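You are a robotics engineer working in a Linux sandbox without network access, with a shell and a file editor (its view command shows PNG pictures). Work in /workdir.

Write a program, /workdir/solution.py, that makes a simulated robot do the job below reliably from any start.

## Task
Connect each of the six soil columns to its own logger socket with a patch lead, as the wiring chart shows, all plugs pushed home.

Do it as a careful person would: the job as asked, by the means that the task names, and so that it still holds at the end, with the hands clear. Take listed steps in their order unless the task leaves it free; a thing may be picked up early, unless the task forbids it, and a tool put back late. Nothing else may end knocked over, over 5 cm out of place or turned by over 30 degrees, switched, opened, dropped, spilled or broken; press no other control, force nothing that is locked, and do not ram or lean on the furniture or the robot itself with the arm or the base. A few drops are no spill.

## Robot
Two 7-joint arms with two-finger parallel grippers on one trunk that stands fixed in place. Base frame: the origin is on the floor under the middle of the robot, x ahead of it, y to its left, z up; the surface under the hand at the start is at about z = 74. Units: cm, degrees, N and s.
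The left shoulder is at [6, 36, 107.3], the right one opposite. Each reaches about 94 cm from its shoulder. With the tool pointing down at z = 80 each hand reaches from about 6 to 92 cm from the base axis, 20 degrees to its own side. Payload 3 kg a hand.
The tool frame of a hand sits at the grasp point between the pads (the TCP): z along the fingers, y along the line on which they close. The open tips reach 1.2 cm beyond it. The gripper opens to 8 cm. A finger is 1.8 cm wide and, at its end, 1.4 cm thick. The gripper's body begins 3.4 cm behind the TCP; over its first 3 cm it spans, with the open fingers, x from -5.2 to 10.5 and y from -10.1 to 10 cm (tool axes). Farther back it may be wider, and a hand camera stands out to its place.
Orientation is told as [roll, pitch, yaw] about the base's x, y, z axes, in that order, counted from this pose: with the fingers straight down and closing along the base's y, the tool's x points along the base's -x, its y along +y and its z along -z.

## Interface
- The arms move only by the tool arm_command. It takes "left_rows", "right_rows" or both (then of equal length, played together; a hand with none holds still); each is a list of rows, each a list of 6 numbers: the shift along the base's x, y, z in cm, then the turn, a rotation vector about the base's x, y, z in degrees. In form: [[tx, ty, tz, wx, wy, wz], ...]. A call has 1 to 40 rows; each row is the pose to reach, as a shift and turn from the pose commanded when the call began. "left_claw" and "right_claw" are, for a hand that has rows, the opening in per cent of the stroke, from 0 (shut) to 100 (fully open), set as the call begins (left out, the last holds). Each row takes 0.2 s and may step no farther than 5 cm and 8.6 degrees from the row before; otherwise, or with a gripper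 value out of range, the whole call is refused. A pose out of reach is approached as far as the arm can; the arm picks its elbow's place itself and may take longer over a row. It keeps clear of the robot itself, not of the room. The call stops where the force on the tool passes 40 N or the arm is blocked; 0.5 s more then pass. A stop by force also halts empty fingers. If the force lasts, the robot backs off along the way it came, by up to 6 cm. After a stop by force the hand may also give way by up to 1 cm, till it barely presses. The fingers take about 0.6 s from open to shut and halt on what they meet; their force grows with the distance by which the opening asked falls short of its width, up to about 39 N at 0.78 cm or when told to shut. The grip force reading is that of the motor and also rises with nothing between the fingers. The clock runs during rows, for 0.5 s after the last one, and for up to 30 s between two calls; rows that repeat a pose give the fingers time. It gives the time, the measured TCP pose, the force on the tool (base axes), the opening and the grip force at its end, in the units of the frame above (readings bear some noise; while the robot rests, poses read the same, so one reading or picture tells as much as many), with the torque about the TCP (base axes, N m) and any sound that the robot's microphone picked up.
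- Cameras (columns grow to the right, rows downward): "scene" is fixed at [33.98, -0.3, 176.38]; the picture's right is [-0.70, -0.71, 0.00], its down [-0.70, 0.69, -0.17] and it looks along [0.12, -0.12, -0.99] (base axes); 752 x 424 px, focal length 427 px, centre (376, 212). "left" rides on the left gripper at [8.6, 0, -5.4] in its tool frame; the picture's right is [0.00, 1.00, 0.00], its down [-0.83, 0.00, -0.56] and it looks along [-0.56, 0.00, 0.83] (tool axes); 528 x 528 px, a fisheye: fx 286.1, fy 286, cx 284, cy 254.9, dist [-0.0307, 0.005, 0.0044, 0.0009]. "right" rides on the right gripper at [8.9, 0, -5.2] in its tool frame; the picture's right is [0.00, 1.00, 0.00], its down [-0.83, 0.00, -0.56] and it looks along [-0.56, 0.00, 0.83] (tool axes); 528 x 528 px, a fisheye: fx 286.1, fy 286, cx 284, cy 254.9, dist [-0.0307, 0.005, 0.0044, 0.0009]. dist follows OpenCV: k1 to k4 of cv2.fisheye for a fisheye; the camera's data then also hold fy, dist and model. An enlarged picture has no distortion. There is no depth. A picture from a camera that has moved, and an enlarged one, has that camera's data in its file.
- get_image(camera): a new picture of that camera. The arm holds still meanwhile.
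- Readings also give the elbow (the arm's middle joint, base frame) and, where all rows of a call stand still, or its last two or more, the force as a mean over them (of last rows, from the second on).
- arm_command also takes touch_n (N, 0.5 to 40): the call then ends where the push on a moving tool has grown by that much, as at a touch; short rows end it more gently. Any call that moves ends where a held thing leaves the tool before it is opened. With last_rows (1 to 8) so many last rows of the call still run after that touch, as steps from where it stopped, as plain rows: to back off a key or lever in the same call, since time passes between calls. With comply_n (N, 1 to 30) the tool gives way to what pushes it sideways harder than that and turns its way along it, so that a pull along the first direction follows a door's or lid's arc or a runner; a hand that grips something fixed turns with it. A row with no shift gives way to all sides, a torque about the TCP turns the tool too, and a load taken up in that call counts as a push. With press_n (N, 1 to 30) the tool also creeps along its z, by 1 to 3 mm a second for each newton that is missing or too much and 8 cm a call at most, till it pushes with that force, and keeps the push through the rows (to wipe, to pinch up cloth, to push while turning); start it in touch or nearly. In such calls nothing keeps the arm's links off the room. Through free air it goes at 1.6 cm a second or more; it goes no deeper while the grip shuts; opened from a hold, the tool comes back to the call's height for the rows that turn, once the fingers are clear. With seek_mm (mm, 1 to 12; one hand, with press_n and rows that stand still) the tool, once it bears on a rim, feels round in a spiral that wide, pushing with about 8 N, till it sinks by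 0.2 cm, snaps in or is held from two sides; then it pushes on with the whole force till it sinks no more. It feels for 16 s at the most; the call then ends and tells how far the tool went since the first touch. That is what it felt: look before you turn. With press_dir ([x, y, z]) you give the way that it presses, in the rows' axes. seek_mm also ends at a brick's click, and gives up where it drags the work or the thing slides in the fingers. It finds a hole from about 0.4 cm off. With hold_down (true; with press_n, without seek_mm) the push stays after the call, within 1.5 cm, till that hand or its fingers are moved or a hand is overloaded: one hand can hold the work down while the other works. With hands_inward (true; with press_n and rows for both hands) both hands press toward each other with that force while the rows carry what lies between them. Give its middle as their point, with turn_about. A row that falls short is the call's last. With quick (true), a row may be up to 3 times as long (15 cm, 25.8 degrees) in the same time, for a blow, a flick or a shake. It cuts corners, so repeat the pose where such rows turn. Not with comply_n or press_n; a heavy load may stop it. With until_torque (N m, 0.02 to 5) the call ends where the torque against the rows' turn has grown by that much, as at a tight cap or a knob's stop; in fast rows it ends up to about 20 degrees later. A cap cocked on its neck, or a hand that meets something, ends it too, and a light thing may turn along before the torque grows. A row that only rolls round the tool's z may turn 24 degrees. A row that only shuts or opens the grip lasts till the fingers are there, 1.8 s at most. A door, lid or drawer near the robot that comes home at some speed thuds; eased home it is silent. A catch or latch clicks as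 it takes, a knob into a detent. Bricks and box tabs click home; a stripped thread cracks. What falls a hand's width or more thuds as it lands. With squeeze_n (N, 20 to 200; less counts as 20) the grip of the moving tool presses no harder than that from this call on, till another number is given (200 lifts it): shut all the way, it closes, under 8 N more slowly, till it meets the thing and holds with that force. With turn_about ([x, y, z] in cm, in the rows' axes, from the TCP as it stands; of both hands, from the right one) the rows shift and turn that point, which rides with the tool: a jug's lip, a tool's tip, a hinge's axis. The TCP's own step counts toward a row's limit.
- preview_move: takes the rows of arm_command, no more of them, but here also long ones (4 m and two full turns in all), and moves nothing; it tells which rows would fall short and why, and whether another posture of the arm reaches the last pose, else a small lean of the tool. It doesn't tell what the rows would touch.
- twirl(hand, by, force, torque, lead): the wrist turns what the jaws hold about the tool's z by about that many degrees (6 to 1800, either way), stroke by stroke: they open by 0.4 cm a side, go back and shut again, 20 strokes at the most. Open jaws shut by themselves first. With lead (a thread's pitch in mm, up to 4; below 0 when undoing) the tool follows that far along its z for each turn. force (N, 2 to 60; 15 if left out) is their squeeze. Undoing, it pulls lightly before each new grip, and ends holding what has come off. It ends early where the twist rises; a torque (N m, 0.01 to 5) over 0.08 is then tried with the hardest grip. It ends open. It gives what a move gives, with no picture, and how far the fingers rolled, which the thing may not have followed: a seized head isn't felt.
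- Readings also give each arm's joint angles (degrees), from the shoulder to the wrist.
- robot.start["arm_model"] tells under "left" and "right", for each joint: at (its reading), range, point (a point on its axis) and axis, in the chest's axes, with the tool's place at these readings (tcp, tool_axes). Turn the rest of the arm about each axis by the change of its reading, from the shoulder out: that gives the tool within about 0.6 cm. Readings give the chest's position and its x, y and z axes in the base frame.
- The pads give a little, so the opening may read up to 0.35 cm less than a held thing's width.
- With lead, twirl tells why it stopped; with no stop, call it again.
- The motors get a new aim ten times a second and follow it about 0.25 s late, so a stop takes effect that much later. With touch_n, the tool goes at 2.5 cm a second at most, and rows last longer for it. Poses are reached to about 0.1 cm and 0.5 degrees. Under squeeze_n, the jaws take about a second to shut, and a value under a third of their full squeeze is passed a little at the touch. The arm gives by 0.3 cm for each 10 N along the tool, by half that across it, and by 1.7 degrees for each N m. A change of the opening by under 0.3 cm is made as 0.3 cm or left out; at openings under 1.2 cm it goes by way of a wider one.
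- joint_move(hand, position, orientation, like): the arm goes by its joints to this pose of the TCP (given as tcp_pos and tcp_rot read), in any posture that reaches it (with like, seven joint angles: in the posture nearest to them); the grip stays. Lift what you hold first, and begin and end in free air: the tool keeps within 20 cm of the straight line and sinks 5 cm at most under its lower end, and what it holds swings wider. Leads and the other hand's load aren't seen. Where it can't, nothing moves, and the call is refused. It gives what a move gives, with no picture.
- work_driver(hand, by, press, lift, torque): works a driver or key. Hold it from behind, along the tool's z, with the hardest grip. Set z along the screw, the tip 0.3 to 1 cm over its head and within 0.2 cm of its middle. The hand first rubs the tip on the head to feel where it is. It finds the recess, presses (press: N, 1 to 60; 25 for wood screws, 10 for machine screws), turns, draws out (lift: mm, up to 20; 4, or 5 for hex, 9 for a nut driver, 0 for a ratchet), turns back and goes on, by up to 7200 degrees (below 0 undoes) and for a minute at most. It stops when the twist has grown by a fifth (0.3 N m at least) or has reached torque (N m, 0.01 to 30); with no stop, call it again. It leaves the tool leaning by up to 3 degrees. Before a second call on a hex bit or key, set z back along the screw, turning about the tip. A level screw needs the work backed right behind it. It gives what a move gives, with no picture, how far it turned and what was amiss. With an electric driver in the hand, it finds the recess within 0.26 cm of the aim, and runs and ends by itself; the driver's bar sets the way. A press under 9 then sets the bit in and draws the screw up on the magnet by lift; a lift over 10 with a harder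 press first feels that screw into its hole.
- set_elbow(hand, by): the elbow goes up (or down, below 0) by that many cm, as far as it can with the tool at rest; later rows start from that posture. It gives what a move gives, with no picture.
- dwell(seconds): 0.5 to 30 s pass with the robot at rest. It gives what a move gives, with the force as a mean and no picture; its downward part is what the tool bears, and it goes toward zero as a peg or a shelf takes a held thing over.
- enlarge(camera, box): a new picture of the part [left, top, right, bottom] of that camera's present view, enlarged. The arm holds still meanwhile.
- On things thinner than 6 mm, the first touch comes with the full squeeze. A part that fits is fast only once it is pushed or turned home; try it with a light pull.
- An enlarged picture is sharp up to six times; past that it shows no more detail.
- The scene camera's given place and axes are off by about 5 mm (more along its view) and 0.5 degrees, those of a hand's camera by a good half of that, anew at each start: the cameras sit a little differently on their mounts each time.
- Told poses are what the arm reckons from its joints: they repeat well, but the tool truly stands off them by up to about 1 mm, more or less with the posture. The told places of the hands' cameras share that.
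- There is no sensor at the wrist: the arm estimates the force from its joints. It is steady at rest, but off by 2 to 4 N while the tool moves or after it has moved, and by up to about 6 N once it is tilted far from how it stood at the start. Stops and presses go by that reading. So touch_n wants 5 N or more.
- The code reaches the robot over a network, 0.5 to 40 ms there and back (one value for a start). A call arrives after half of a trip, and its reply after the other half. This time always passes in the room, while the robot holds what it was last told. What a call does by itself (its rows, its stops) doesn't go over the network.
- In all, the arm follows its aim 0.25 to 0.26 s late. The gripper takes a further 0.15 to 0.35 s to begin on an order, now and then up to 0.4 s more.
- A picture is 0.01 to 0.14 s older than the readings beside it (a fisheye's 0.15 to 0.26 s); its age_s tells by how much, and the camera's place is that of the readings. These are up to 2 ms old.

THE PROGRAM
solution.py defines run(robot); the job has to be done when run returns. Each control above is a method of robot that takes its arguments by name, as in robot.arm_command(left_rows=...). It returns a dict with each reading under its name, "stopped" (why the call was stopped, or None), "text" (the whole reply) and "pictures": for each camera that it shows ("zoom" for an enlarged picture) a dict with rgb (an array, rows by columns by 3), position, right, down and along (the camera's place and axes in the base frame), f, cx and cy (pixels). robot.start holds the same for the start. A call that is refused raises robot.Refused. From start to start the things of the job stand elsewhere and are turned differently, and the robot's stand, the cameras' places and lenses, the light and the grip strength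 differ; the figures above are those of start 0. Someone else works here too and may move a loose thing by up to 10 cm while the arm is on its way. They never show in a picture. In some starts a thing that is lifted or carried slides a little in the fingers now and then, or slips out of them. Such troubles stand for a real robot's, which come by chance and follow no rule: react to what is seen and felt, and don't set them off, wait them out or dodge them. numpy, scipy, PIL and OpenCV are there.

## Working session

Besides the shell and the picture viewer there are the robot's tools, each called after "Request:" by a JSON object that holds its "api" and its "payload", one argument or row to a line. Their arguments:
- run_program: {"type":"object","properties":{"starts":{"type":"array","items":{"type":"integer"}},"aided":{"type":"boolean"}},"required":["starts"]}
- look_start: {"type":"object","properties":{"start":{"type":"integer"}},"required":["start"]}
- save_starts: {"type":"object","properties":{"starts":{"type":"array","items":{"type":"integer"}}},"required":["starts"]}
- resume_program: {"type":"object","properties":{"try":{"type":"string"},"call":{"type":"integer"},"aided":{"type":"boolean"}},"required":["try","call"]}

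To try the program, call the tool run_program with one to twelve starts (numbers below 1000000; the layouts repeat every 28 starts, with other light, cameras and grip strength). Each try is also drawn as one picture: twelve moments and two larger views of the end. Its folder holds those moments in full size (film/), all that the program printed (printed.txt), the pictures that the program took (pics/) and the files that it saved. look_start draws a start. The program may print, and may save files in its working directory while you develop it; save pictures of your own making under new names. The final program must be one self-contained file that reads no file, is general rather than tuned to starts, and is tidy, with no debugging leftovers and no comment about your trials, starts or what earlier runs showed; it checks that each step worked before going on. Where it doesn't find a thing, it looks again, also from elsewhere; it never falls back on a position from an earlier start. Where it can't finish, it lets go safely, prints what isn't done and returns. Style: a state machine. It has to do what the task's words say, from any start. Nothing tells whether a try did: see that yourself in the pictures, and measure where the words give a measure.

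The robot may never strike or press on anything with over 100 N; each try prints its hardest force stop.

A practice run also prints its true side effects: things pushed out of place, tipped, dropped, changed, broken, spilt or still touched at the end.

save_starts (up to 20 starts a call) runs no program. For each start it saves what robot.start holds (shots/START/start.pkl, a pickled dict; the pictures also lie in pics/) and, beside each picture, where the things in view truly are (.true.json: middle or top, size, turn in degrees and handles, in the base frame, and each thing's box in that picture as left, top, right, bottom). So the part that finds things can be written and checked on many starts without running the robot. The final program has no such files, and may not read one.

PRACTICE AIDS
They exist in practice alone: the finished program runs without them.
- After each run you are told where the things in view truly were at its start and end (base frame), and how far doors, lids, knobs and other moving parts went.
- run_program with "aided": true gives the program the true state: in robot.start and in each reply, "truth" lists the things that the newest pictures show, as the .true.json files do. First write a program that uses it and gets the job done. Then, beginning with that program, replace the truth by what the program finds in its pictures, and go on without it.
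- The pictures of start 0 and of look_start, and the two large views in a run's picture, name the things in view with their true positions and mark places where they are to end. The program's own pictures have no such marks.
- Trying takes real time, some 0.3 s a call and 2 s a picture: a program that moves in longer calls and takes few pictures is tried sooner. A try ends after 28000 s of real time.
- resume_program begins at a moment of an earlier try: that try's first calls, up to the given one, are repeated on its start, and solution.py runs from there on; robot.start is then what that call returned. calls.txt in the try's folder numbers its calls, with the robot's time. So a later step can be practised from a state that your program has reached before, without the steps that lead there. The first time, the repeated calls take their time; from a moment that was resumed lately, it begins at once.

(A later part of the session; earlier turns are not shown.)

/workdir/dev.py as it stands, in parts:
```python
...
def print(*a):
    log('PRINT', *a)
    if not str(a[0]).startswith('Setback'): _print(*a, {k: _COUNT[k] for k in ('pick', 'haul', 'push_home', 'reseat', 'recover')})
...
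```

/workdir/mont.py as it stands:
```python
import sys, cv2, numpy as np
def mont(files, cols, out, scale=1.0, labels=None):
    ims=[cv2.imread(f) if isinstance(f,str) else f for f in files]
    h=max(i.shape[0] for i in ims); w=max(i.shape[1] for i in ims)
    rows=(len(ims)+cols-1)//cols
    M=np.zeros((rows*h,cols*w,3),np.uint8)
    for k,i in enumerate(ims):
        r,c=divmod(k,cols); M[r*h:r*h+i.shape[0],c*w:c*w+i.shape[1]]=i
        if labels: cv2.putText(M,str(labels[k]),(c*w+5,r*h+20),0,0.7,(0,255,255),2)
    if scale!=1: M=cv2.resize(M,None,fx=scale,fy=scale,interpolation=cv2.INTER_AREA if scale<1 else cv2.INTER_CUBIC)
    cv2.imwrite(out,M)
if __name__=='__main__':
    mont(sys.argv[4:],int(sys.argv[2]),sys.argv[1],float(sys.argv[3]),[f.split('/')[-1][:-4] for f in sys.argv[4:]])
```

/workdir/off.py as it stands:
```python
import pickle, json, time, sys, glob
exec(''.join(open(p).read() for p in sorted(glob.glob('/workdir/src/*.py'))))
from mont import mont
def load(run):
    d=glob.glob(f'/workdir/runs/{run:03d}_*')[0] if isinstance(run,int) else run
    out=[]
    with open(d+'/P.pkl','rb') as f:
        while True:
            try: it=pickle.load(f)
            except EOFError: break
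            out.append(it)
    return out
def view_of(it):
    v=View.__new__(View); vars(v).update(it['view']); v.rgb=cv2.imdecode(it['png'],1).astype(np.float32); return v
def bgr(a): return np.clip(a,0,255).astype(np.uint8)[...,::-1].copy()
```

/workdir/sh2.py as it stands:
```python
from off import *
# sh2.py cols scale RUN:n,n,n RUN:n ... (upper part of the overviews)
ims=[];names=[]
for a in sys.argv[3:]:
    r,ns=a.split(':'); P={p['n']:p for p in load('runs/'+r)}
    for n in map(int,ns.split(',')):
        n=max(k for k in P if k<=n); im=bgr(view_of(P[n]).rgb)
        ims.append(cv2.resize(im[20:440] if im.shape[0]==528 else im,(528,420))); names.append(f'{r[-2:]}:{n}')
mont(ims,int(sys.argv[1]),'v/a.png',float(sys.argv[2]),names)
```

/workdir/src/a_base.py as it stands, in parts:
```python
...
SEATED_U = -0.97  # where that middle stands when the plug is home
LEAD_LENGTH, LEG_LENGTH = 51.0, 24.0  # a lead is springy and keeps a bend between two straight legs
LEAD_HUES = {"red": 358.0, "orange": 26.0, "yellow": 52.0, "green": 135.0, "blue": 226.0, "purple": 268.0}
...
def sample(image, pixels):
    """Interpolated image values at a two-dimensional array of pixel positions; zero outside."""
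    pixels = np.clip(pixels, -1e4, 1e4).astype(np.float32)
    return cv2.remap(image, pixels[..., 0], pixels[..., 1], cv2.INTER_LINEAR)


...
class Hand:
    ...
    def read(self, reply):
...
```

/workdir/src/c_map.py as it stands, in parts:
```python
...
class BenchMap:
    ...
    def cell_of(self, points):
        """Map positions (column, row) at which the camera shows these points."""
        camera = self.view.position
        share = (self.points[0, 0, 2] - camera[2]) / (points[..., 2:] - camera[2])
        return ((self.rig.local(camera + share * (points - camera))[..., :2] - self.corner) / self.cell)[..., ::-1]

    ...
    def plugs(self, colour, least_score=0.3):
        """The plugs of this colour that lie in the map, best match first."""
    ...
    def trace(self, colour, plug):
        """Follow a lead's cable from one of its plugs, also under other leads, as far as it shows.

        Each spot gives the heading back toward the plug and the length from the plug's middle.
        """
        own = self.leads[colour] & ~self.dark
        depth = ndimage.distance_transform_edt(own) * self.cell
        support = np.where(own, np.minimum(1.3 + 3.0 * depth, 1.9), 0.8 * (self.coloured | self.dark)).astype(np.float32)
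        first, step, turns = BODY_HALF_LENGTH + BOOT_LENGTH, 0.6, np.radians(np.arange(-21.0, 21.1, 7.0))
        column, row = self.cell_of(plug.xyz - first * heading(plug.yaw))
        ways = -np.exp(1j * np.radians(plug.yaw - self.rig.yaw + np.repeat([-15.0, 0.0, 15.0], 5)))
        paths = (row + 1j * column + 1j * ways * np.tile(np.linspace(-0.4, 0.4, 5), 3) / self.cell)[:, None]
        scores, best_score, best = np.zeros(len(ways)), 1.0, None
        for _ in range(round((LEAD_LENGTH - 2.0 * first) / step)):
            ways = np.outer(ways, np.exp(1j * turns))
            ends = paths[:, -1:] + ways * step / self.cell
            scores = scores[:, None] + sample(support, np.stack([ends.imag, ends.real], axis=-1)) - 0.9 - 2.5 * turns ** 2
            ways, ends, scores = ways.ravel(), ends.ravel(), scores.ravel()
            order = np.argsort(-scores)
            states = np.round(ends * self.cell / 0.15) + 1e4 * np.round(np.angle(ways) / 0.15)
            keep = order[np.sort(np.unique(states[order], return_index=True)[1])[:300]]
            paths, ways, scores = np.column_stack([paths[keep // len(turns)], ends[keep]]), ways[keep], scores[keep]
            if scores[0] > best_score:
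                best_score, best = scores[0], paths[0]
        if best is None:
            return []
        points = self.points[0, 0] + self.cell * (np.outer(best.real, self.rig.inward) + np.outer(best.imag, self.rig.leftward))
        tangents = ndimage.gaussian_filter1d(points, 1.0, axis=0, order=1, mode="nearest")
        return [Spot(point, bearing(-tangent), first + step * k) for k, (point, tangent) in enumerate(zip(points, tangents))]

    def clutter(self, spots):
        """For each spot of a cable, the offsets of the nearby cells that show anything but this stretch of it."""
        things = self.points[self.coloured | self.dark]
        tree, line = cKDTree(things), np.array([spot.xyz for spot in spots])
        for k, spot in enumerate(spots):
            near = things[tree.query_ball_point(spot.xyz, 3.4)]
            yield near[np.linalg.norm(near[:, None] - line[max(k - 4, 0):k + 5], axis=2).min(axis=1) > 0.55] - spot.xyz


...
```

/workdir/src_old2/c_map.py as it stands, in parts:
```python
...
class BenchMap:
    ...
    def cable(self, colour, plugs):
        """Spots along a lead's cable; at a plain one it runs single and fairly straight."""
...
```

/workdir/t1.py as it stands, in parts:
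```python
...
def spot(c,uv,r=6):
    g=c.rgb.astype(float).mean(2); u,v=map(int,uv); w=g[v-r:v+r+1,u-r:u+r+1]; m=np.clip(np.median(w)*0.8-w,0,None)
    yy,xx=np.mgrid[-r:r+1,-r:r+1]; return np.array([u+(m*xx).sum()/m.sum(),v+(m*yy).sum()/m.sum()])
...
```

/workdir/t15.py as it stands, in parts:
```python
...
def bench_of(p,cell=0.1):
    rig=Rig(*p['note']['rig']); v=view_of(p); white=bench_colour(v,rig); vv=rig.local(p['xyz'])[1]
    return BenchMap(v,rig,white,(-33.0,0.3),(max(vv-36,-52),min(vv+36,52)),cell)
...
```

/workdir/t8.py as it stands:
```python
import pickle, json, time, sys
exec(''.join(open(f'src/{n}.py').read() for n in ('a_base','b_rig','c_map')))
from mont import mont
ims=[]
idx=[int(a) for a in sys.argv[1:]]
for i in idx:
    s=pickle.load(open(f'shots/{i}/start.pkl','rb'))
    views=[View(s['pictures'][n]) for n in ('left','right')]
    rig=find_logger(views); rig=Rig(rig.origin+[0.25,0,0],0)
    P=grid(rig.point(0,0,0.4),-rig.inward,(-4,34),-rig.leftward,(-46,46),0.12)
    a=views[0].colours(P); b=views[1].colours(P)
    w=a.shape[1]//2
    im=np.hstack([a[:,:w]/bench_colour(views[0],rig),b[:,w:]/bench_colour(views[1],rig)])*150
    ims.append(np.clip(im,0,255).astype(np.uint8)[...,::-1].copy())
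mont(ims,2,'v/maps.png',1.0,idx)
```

```bash
cd /workdir && python3 st.py 016_start43 016_start50 016_start52 016_start53 016_start42 016_start44
```

```text
##### 016_start43

@28 haul or10 [64,-33,79°] [68,-33,79°]  r L26 h0.2
@42 pick or10 (-14,-9,76°,.64) ff ok
@66 pick or5 (-21,-11,60°,.84) f !!71 the fingers closed to 1.41 cm, not on the orange plug alone
@77 pick or5 (-21,-11,68°,.85) f !!82 the fingers closed to 1.44 cm, not on the orange plug alone
@88 haul or5 [51,-27,74°] f r L10 h0.3
@103 pick or5 (-16,-3,71°,.79) f !!107 the fingers met something on the way down
@113 pick or5 (-16,-3,69°,.72) f !!117 the fingers met something on the way down
@123 haul or5 [56,-20,70°] f r L6 h0.3
@137 pick or5 (-24,-6,104°,.80) f FORCE154 ok
@137 reseat or5 [48,-22,107°] f ok
@172 haul pu7 [66,-12,-90°] [62,-12,-89°]  l L26 h0.2
@188 pick pu7 (-15,22,-125°,.71) ff ok
@209 pick pu0 (-24,25,-117°,.76) f !!213 the fingers met something on the way down
@218 pick pu0 (-24,25,-117°,.79) f ok
@242 pick gr6 (-14,14,-76°,.70) ff ok
@264 pick gr2 (-17,15,-79°,.78) f ok
@287 pick ye11 (-17,-15,82°,.70) fC FORCE293 !!293 the right hand did not get to [ 54.9 -35.8  76.6]
@299 pick ye11 (-23,-14,85°,.75) ff ok
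@322 pick ye3 (-17,-19,80°,.74) f ok
@344 pick bl9 (-18,-1,60°,.72) ff ok
@365 pick bl1 (-21,1,63°,.73) f ok
@387 pick re8 (-22,9,-106°,.67) ff !!390 the red plug is no longer where it was seen
@396 pick re8 (-26,11,-92°,.75) ff ok
@417 pick re4 (-22,9,-103°,.80) f !!420 the red plug is no longer where it was seen
@426 pick re4 (-22,9,-106°,.87) f !!429 the red plug is no longer where it was seen
@436 haul re4 [50,-8,-106°] f r L5 h2.3 !!444 the fingers closed to 0.0 cm, not on the red cable alone
@450 haul re4 [50,-7,-106°] f l L7 h2.9 !!458 the left hand did not get to [ 49.8 -16.9  84.7]
@466 haul re4 [50,-7,-106°] f l L4 h4.1 !!474 the left hand did not get to [ 49.8 -16.9  82.3]
##### 016_start50

@28 pick or10 (-12,-2,77°,.57) ff ok
@49 pick or5 (-16,-2,82°,.64) f ok
@70 haul pu7 [63,-1,-67°] [67,1,-61°]  l L25 h0.8
@86 pick pu7 (-12,-2,-64°,.65) ff ok
@107 pick pu0 (-23,-3,-66°,.83) f ok
@129 pick bl11 (-16,-12,89°,.51) ff ok
@150 haul bl3 [61,-28,122°]  r L23 h1.4
@164 haul bl3 [63,-27,109°]  r L14 h4.5 !!171 the fingers closed to 0.0 cm, not on the blue cable alone
@178 haul bl3 [63,-27,84°]  r L5 h2.9
@192 pick bl3 (-14,-16,88°,.53) f !!194 the blue plug is no longer where it was seen
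@199 pick bl3 (-14,-15,92°,.49) f !!201 the blue plug is no longer where it was seen
@206 haul bl3 [58,-22,86°] f r L5 h4.1
@220 pick bl3 (-14,-13,87°,.47) f !!222 the blue plug is no longer where it was seen
@227 pick gr6 (-17,3,-115°,.62) Cf ok
@250 pick gr2 (-20,16,-112°,.81) f ok
@271 haul re8 [50,-3,-88°] [48,-3,-85°] CC l L9 h0.2
@285 pick re8 (-21,-4,-87°,.86) ff ok
@307 pick re4 (-26,-5,-89°,.73) f ok
@330 pick ye9 (-24,-17,72°,.68) ff ok
@352 pick ye1 (-28,-16,75°,.58) f ok
@378 haul bl3 [63,-25,92°]  r L11 h0.8 !!384 the fingers met something on the way down
@394 haul bl3 [63,-25,79°]  r L18 h0.3 !!402 the right hand did not get to [ 52.  -20.9  84.8] SNAG408
@417 haul bl3 [64,-27,82°]  r L15 h3.3 !!425 the right hand did not get to [ 51.9 -44.9  92.9]
@433 haul bl3 [64,-29,67°]  r L6 h3.7 !!441 the right hand did not get to [ 52.  -26.9  84.5]
@451 haul bl3 [63,-30,103°]  r L29 h0.2 !!459 the right hand did not get to [ 54.5 -24.9  82. ]
@469 haul bl3 [63,-29,104°]  r L14 h2.5 !!476 the fingers closed to 0.0 cm, not on the blue cable alone
@484 haul bl3 [63,-29,100°]  r L13 h3.0
@500 pick bl3 (-15,-20,68°,.42) f !!502 the blue plug is no longer where it was seen
@509 pick bl3 (-15,-20,68°,.41) f !!511 the blue plug is no longer where it was seen
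##### 016_start52

@28 haul or10 [70,-30,70°] [66,-30,79°]  r L26 h0.3
@42 pick or10 (-16,-1,95°,.65) ff ok
@63 pick or5 (-21,-5,87°,.74) f ok
@85 haul pu7 [68,-5,-74°] [64,-8,-67°]  l L25 h0.2
@100 haul pu7 [55,-13,-98°] [57,-13,-63°] CC r L10 h0.7
@115 pick pu7 (-19,-4,-79°,.76) ff ok
@138 pick pu0 (-24,2,-76°,.66) f ok
@159 pick bl11 (-17,-11,79°,.51) ff ok
@181 haul bl3 [52,-27,87°] C r L17 !!185 the blue cable is no longer where it was seen
@190 haul bl3 [52,-27,87°] C r L13 h0.7
@204 pick bl3 (-16,-2,59°,.55) f ok
@225 pick gr6 (-19,12,-149°,.69) f ok
@252 haul gr2 [59,-6,-97°]  r L5 h0.7
@267 pick gr2 (-18,-2,-111°,.79) f ok
@290 pick re8 (-22,5,-95°,.82) ff ok
@311 pick re4 (-27,8,-99°,.72) f ok
@343 haul ye9   !!349 there is no place to take the yellow cable
@358 haul ye9   !!364 there is no place to take the yellow cable
@373 haul ye9   !!379 there is no place to take the yellow cable
@388 haul ye9   !!394 there is no place to take the yellow cable
@403 haul ye9   !!409 there is no place to take the yellow cable
@418 haul ye9   !!424 there is no place to take the yellow cable
@433 haul ye9   !!439 there is no place to take the yellow cable
@448 haul ye9   !!454 there is no place to take the yellow cable
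@463 haul ye9   !!469 there is no place to take the yellow cable
@478 haul ye9   !!484 there is no place to take the yellow cable
@493 haul ye9   !!499 there is no place to take the yellow cable
##### 016_start53

@28 haul or10 [63,-15,81°] [67,-15,77°]  r L26 h0.5
@42 pick or10 (-12,-8,81°,.60) ff ok
@63 pick or5 (-18,-10,72°,.79) f ok
@84 haul pu7 [70,1,-54°] [67,-1,-58°]  l L25 h0.2
@100 haul pu7 [57,-12,-72°] [59,-10,-58°] CC r L9 h0.5
@115 haul pu7 [48,-13,-97°] [47,-14,-108°] CC r L6 h1.1
@131 haul pu7 [57,-11,-65°] [55,-12,-82°] CC r L6 h1.4
@145 haul pu7 [50,-9,-97°] [52,-9,-79°] CC l L8 h0.7 !!152 the fingers met something on the way down
@158 haul pu7 [50,-9,-95°] [52,-9,-78°] CC r L8 h1.0
@173 haul pu7 [55,-15,-103°] [56,-15,-82°] CC r L15 h0.2
@187 pick pu7 (-16,-11,-45°,.77) ff !!192 the fingers met something on the way down
@199 pick pu7 (-21,-11,-118°,.88) ff ok
@225 pick pu0 (-16,-11,-46°,.83) f ok
@247 pick bl11 (-14,-14,88°,.57) ff ok
@269 pick bl3 (-17,-16,-90°,.58) f ok
@295 pick gr6 (-12,17,-49°,.76) ff !!307 the green plug has turned in the fingers
@314 pick gr6 (-20,12,-63°,.88) ff ok
@336 pick gr2 (-12,35,-14°,.61) f !!342 the left hand did not get to [55.5 29.4 76.6]
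@347 pick gr2 (-10,41,25°,.67) f ok
@375 pick re8 (-12,17,-43°,.81) f SNAG384 !!384 another lead has come up with the red plug SNAG389
@407 pick re8 (-15,20,-38°,.65) f ok
@436 haul re4   l L20 h2.0 !!451 the left hand did not get to [51.  26.9 84.6]
@466 haul re4   l L22 h2.9
@493 haul re4   l L19 h2.3
@522 haul re4   l L9 h2.2 !!538 the left hand did not get to [46.1 12.8 77.3]
@549 haul re4   l L11 h2.0 !!565 the left hand did not get to [51.1 -3.1 89.3]
@579 haul re4   l L19 h2.3 SNAG599
@609 pick ye9 (-18,-20,34°,.68) ff ok
@632 pick ye1 (-27,-10,88°,.70) f ok
@661 haul re4   l L19 h2.6
@689 haul re4   l L19 h1.5 SNAG709
@725 haul re4   l L22 h2.2
@753 haul re4   l L19 h1.8 SNAG773
@788 haul re4   l L19 h2.5
@817 haul re4   r L21 h2.0
##### 016_start42

@28 haul or10 [69,-28,98°] [73,-27,97°]  r L26 h0.5
@42 pick or10 (-16,-18,108°,.64) ff ok
@63 pick or5 (-24,-21,103°,.75) f ok
@84 haul pu7 [72,1,-61°] [69,-1,-69°]  l L25 h0.2
@100 pick pu7 (-22,9,-59°,.82) ff !!105 the purple plug is no longer where it was seen
@111 pick pu7 (-23,13,-163°,.68) ff !!116 the fingers met something on the way down
@125 haul pu7 [56,-5,-62°] [55,0,-144°] ff l L5 h0.3
@141 pick pu7 (-15,14,-97°,.68) ff ok
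@162 pick pu0 (-20,8,-66°,.82) f ok
@185 pick bl11 (-15,-5,92°,.49) ff ok
@206 pick bl3 (-19,-6,98°,.59) f ok
@227 pick gr6 (-18,2,-48°,.70) Cf ok
@251 pick gr2 (-14,3,-58°,.69) f ok
@272 haul re8 [55,6,-71°] [54,5,-60°] CC l L7 h0.2
@288 pick re8 (-24,8,-127°,.81) ff ok
@311 pick re4 (-24,18,-111°,.82) f ok
@339 pick ye9 (-24,0,80°,.70) ff ok
@360 pick ye1 (-28,1,87°,.59) f ok
##### 016_start44

@28 haul or10 [67,-23,56°] [70,-25,50°]  r L25 h0.2
@42 haul or10 [55,-35,98°] [57,-36,72°] CC r L5 h0.5
@56 haul or10 [49,-34,90°] [47,-33,115°] CC r L16 h0.3
@70 pick or10 (-14,-14,75°,.54) ff ok
@91 pick or5 (-24,-15,-177°,.74) f ok
@119 haul pu7 [57,-15,-104°] [60,-16,-102°] f l L26 h0.2
@134 pick pu7 (-14,20,-108°,.69) ff ok
@155 pick pu0 (-25,24,-121°,.69) f ok
@178 pick bl11 (-16,-5,72°,.51) ff ok
@199 pick bl3 (-20,-3,74°,.54) f ok
@221 pick gr6 (-12,14,-81°,.60) fC ok
@244 pick gr2 (-16,14,-80°,.77) f ok
@267 pick re8 (-24,5,-93°,.74) ff ok
@289 pick re4 (-28,5,-94°,.68) f ok
@313 pick ye9 (-25,-2,127°,.72) fC ok
@335 pick ye1 (-27,-2,135°,.71) f ok
```

```bash
cd /workdir && python3 t8.py 0 1 2 3 4 5 6 7 && cp v/maps.png v/m1.png && python3 t8.py 8 9 10 11 12 13 14 15 && cp v/maps.png v/m2.png && python3 t8.py 16 17 18 19 20 21 22 23 && cp v/maps.png v/m3.png && python3 t8.py 24 25 26 27 && cp v/maps.png v/m4.png
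```

```text
(no output)
```

View /workdir/v/m1.png

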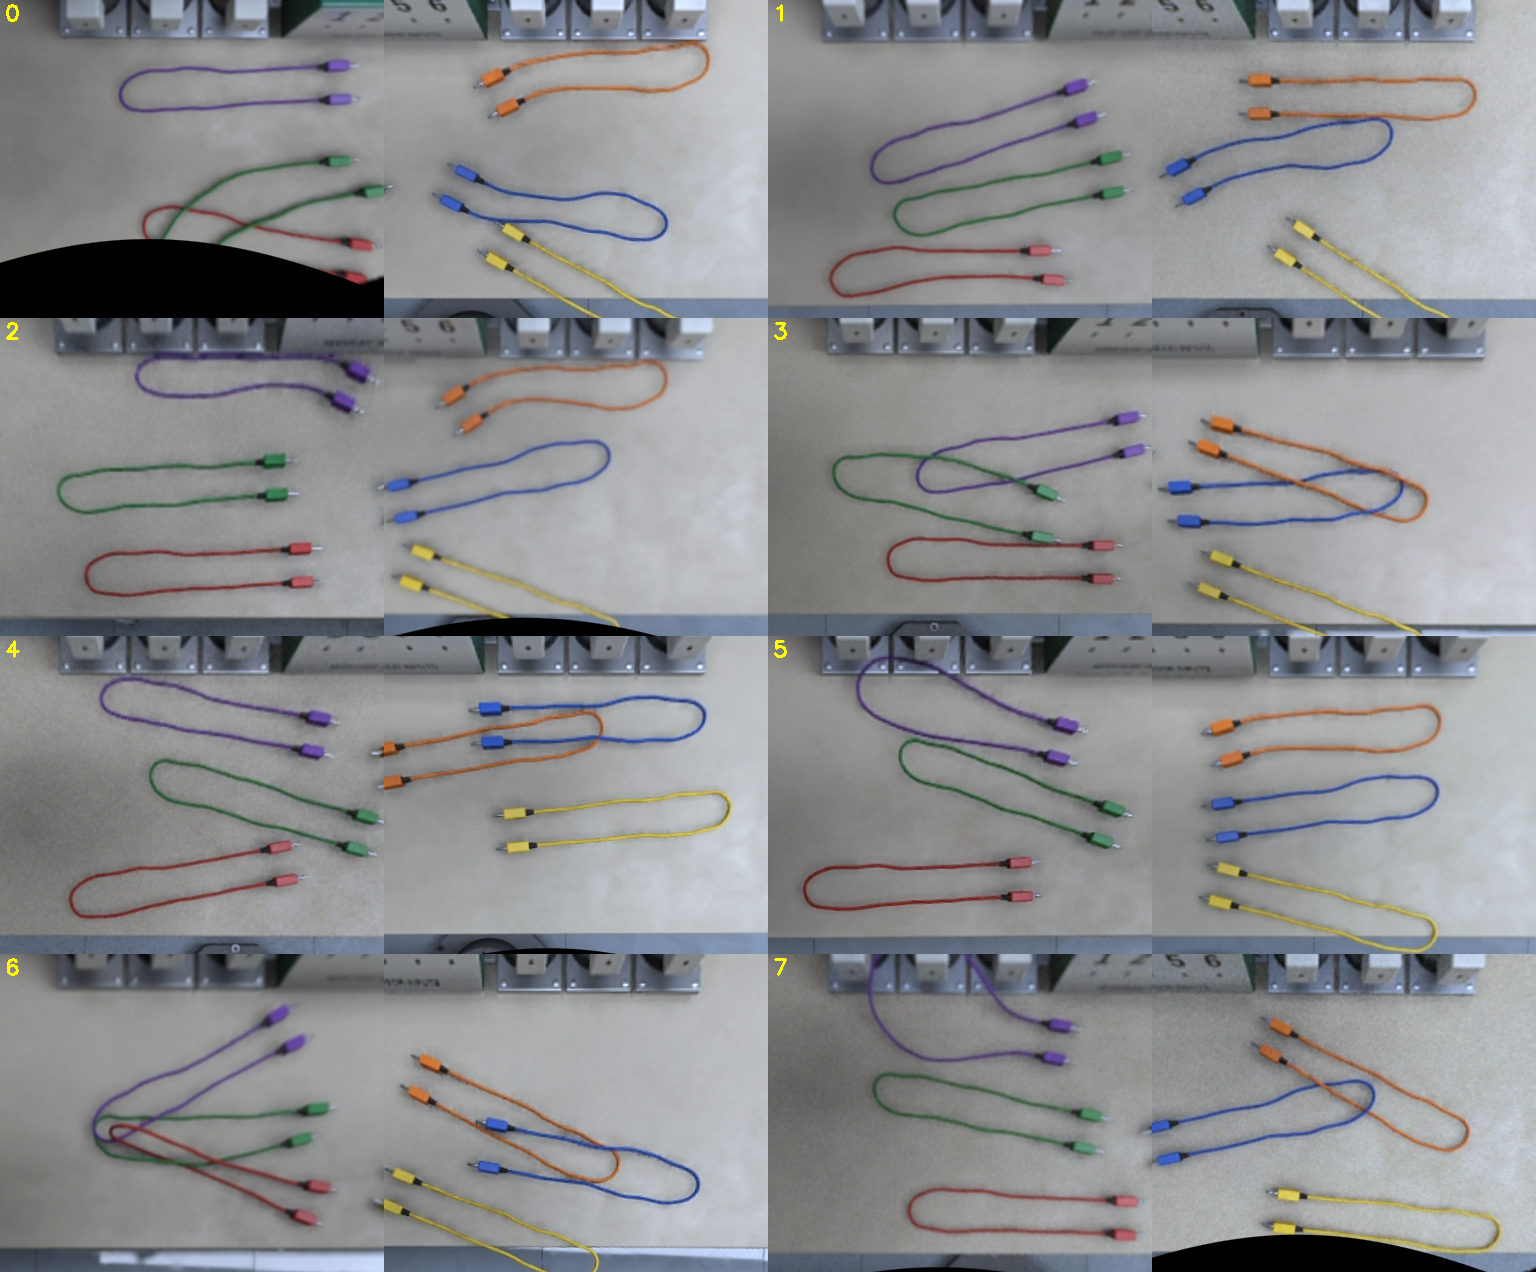

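View /workdir/v/m2.png

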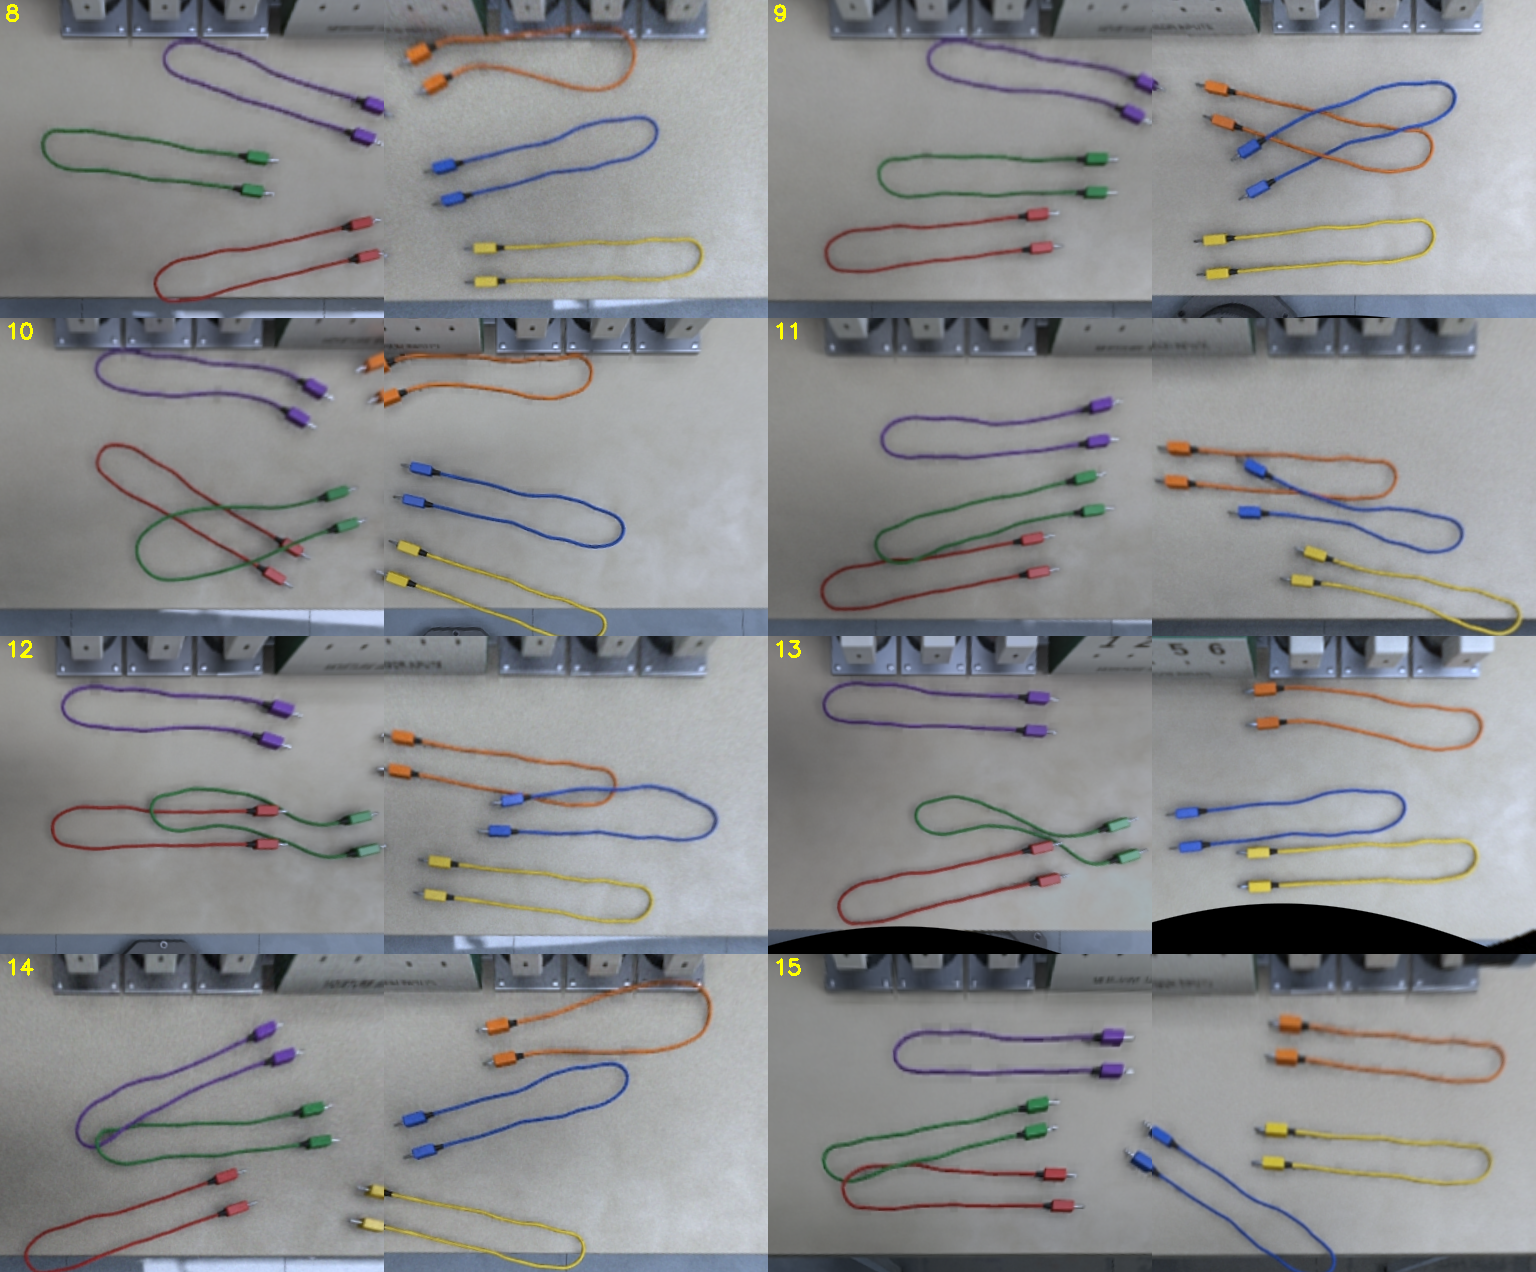

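View /workdir/v/m3.png

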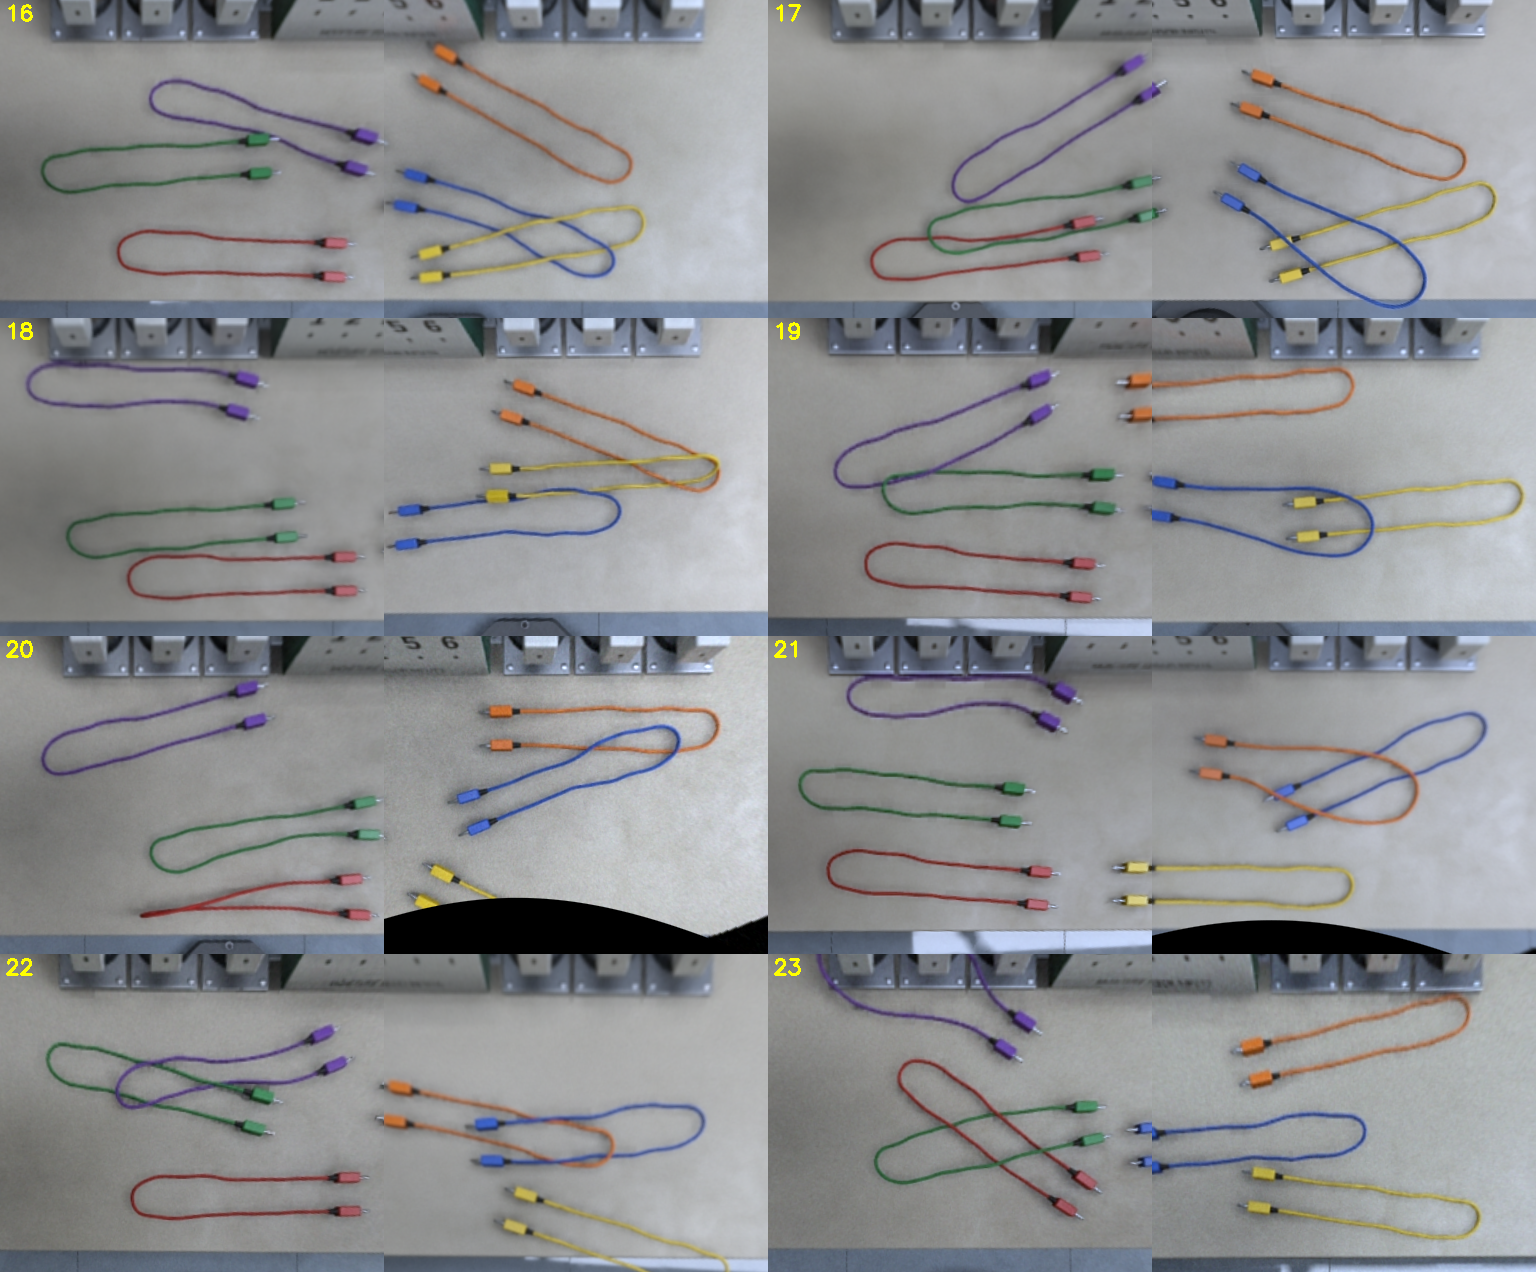

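View /workdir/v/m4.png

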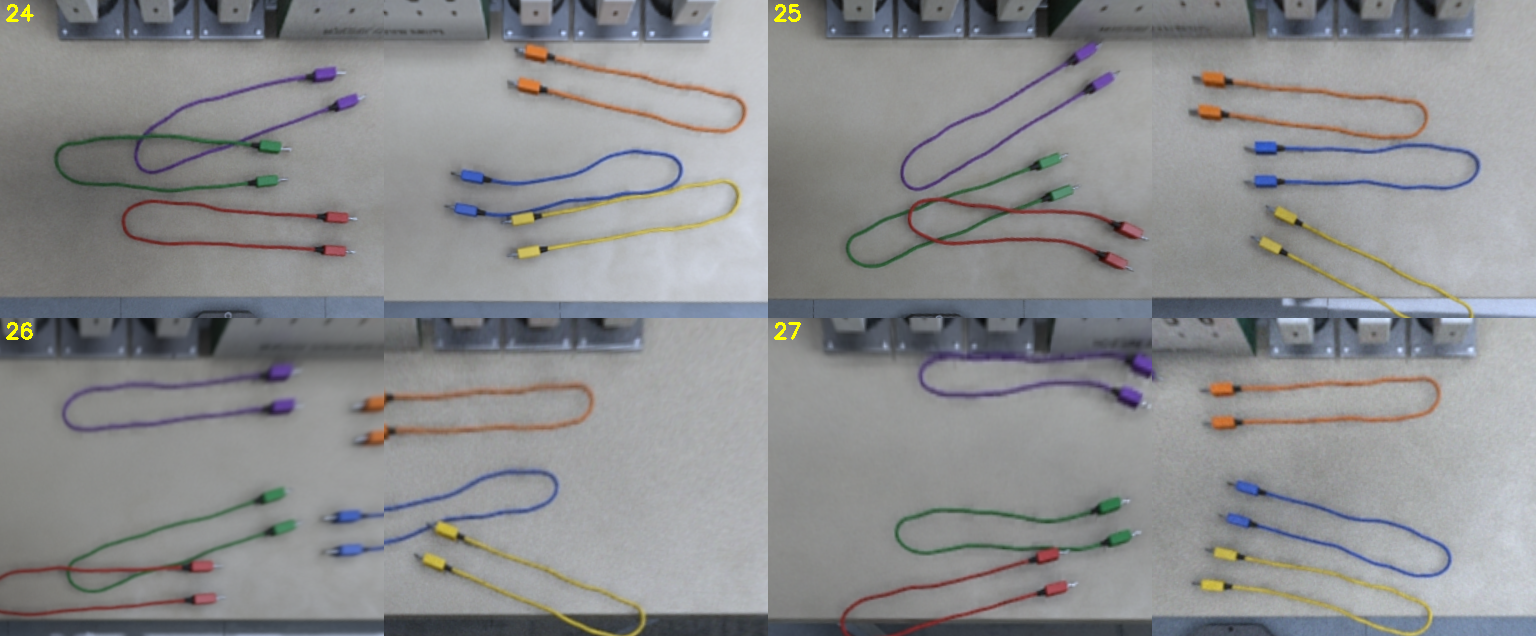

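```bash
cd /workdir && cp -r src src_old3 && python3 - <<'E'
import re
p='src/c_map.py'; s=open(p).read()
s=s.replace('''            scores = scores[:, None] + sample(support, np.stack([ends.imag, ends.real], axis=-1)) - 0.9 - 2.5 * turns ** 2
''','''            fresh = np.all(np.abs(ends[..., None] - paths[:, None, :-3]) > 0.38 / self.cell, axis=2)
            gains = sample(support, np.stack([ends.imag, ends.real], axis=-1))
            scores = scores[:, None] + np.where(fresh, gains, np.minimum(gains, 0.6)) - 0.9 - 2.5 * turns ** 2
''')
s=s.replace('''    def clutter(self, spots):''','''    def course(self, spots):
        """The cells along the middle of a traced cable."""
        image = np.zeros(self.seen.shape, np.uint8)
        if spots:
            cv2.polylines(image, [np.round(self.cell_of(np.array([spot.xyz for spot in spots]))).astype(np.int32)], False, 1)
        return image > 0

    def clutter(self, spots):''')
open(p,'w').write(s)
p='src/a_base.py'; s=open(p).read()
s=s.replace('LEAD_LENGTH, LEG_LENGTH = 51.0, 24.0','LEAD_LENGTH, LEG_LENGTH = 52.0, 24.0')
open(p,'w').write(s)
E
cat > t22.py <<'E'
from t15 import *
import os
# first overviews of each run -> pickles
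out={}
for d in sorted(glob.glob('runs/01[456]_*')):
    P=[p for p in load(d) if 'plan_wiring' in p['tag']]
    out[int(d.split('start')[1])%28]=P
pickle.dump(out,open('first.pkl','wb'))
print({k:len(v) for k,v in out.items()})
E
python3 t22.py
cat > t23.py <<'E'
from t15 import *
F=pickle.load(open('first.pkl','rb'))
for k in sorted(F):
    txt=[]
    for p,group in zip(F[k][:2],(('purple','green','red'),('orange','blue','yellow'))):
        b=bench_of(p); C={}
        for c in group:
            pl=b.plugs(c)[:2]
            tr=[b.trace(c,x) for x in pl]
            C[c]=np.any([b.course([s for s in t if s.length<27]) for t in tr],axis=0) if tr else np.zeros(b.seen.shape,bool)
            if len(pl)<2 or min(len(t) for t in tr)<40: txt.append(f'({c[:2]} {[len(t) for t in tr]})')
        for i,a in enumerate(group):
            for c in group[:i]:
                x=np.count_nonzero(C[a]&b.leads[c]); y=np.count_nonzero(C[c]&b.leads[a])
                cross=np.count_nonzero(ndimage.binary_dilation(C[a])&C[c])
                if x or y or cross: txt.append(f'{c[:2]} over {a[:2]} {x}:{y} x{cross};')
    print(k,*txt)
E
python3 t23.py
```

```text
{0: 2, 1: 2, 2: 2, 3: 2, 4: 2, 5: 2, 6: 2, 7: 2, 8: 2, 9: 2, 10: 2, 11: 2, 12: 2, 13: 2, 14: 2, 15: 2, 16: 2, 17: 2, 18: 2, 19: 2, 20: 2, 21: 2, 22: 2, 23: 2, 24: 2, 25: 2}
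0 gr over re 10:0 x13; (ye [32, 19])
1 (ye [29, 18])
2 (ye [40, 25])
3 pu over gr 0:14 x9; (ye [39, 23]) or over bl 27:4 x19;
4 or over bl 0:2 x3;
5
6 pu over gr 9:0 x6; pu over re 0:26 x21; gr over re 2:14 x15; (bl [80, 0]) (ye [40, 26]) or over bl 0:4 x0;
7 (pu [42, 14]) or over bl 4:2 x5;
8
9 or over bl 5:12 x16;
10 gr over re 10:0 x9; (ye [40, 25])
11 gr over re 8:0 x9; or over bl 0:14 x14;
12 gr over re 3:0 x3; or over bl 0:7 x8;
13
14 pu over gr 7:4 x7;
15 gr over re 7:2 x9;
16 bl over ye 3:20 x18;
17 gr over re 3:0 x0; bl over ye 8:0 x9;
18 or over ye 7:23 x16; bl over ye 9:44 x23;
19 pu over gr 12:5 x10; bl over ye 6:0 x5;
20 (ye [34, 38]) or over bl 0:6 x6;
21 or over bl 13:0 x10;
22 pu over gr 17:9 x16; (ye [41, 26]) or over bl 4:11 x15;
23 (pu [36, 8]) gr over re 4:7 x11;
24 pu over gr 0:10 x8;
25 gr over re 0:16 x18; (ye [38, 25])
```

```bash
cd /workdir && python3 st.py 016_start51 016_start45 | cut -c1-150; python3 sh2.py 4 0.75 016_start43:387,390,417,420 016_start50:192,194 016_start51:182,185
```

```text
##### 016_start51

@27 haul or10 [66,-25,105°] [70,-24,102°]  r L26 h0.2
@41 pick or10 (-15,-20,100°,.75) ff FORCE59 ok
@66 pick or5 (-23,-24,124°,.82) f ok
@90 haul pu7 [70,6,-126°] [73,4,-128°]  l L5 h0.3
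@108 pick pu7 (-19,18,-134°,.72) f ok
@132 haul pu0 [75,6,-34°]  l L13 h0.2
@146 pick pu0 (-15,24,-122°,.72) f !!156 the purple plug has turned in the fingers
@163 haul pu0 [64,-3,-83°] C l L8 h2.0 !!171 the left hand did not get to [58.4  8.  86.3]
@179 pick pu0 (-12,14,-31°,.57) f !!185 the fingers met something on the way down
@190 haul pu0 [65,2,-32°] f l L12 h6.0
@205 pick pu0 (-14,37,21°,.73) f ok
@230 pick bl11 (-17,1,90°,.60) ff ok
@251 pick bl3 (-21,0,98°,.62) f ok
@272 pick re6 (-23,8,-123°,.80) ff ok
@297 pick re2 (-26,11,-118°,.70) f ok
@325 pick gr8 (-12,9,-67°,.65) ff SNAG333 !!333 another lead has come up with the green plug
@340 pick gr8 (-18,10,-82°,.78) ff ok
@361 pick gr4 (-12,12,-44°,.71) f ok
@386 pick ye9 (-22,-13,74°,.73) ff ok
@407 pick ye1 (-26,-13,80°,.70) f ok
##### 016_start45

@28 haul or10 [62,-30,68°] [58,-28,67°]  r L26 h0.3
@42 pick or10 (-16,-20,111°,.68) ff ok
@64 pick or5 (-18,-23,96°,.67) f ok
@86 haul pu7 [61,-16,-58°] [64,-14,-54°]  l L25 h0.2
@101 haul pu7 [51,2,-116°] [53,2,-87°] CC l L13 h0.2
@115 pick pu7 (-17,18,-90°,.82) ff ok
@137 pick pu0 (-21,20,-117°,.82) f ok
@162 pick bl11 (-16,-11,60°,.68) ff ok
@186 pick bl3 (-19,-9,50°,.59) f ok
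@208 pick gr6 (-17,2,-77°,.77) ff ok
@230 pick gr2 (-21,1,-77°,.86) f ok
@251 pick re8 (-22,9,-78°,.79) ff ok
@273 pick re4 (-26,8,-86°,.73) f ok
@296 pick ye9 (-28,-16,109°,.68) Cf ok
@321 haul ye1 [43,-32,106°] C r L5 h3.5 !!329 the right hand did not get to [ 46.  -19.   82.9]
@338 haul ye1 [43,-32,106°] C r L8 h3.3 !!346 the right hand did not get to [ 49.7 -25.   85.9]
@355 haul ye1 [43,-32,106°] C r L7 h0.3 !!364 the right hand did not get to [ 47.2 -25.   85.1]
@373 pick ye1 (-20,-14,109°,.71) f FORCE390 ok
@373 reseat ye1 [47,-29,106°] f ok
```

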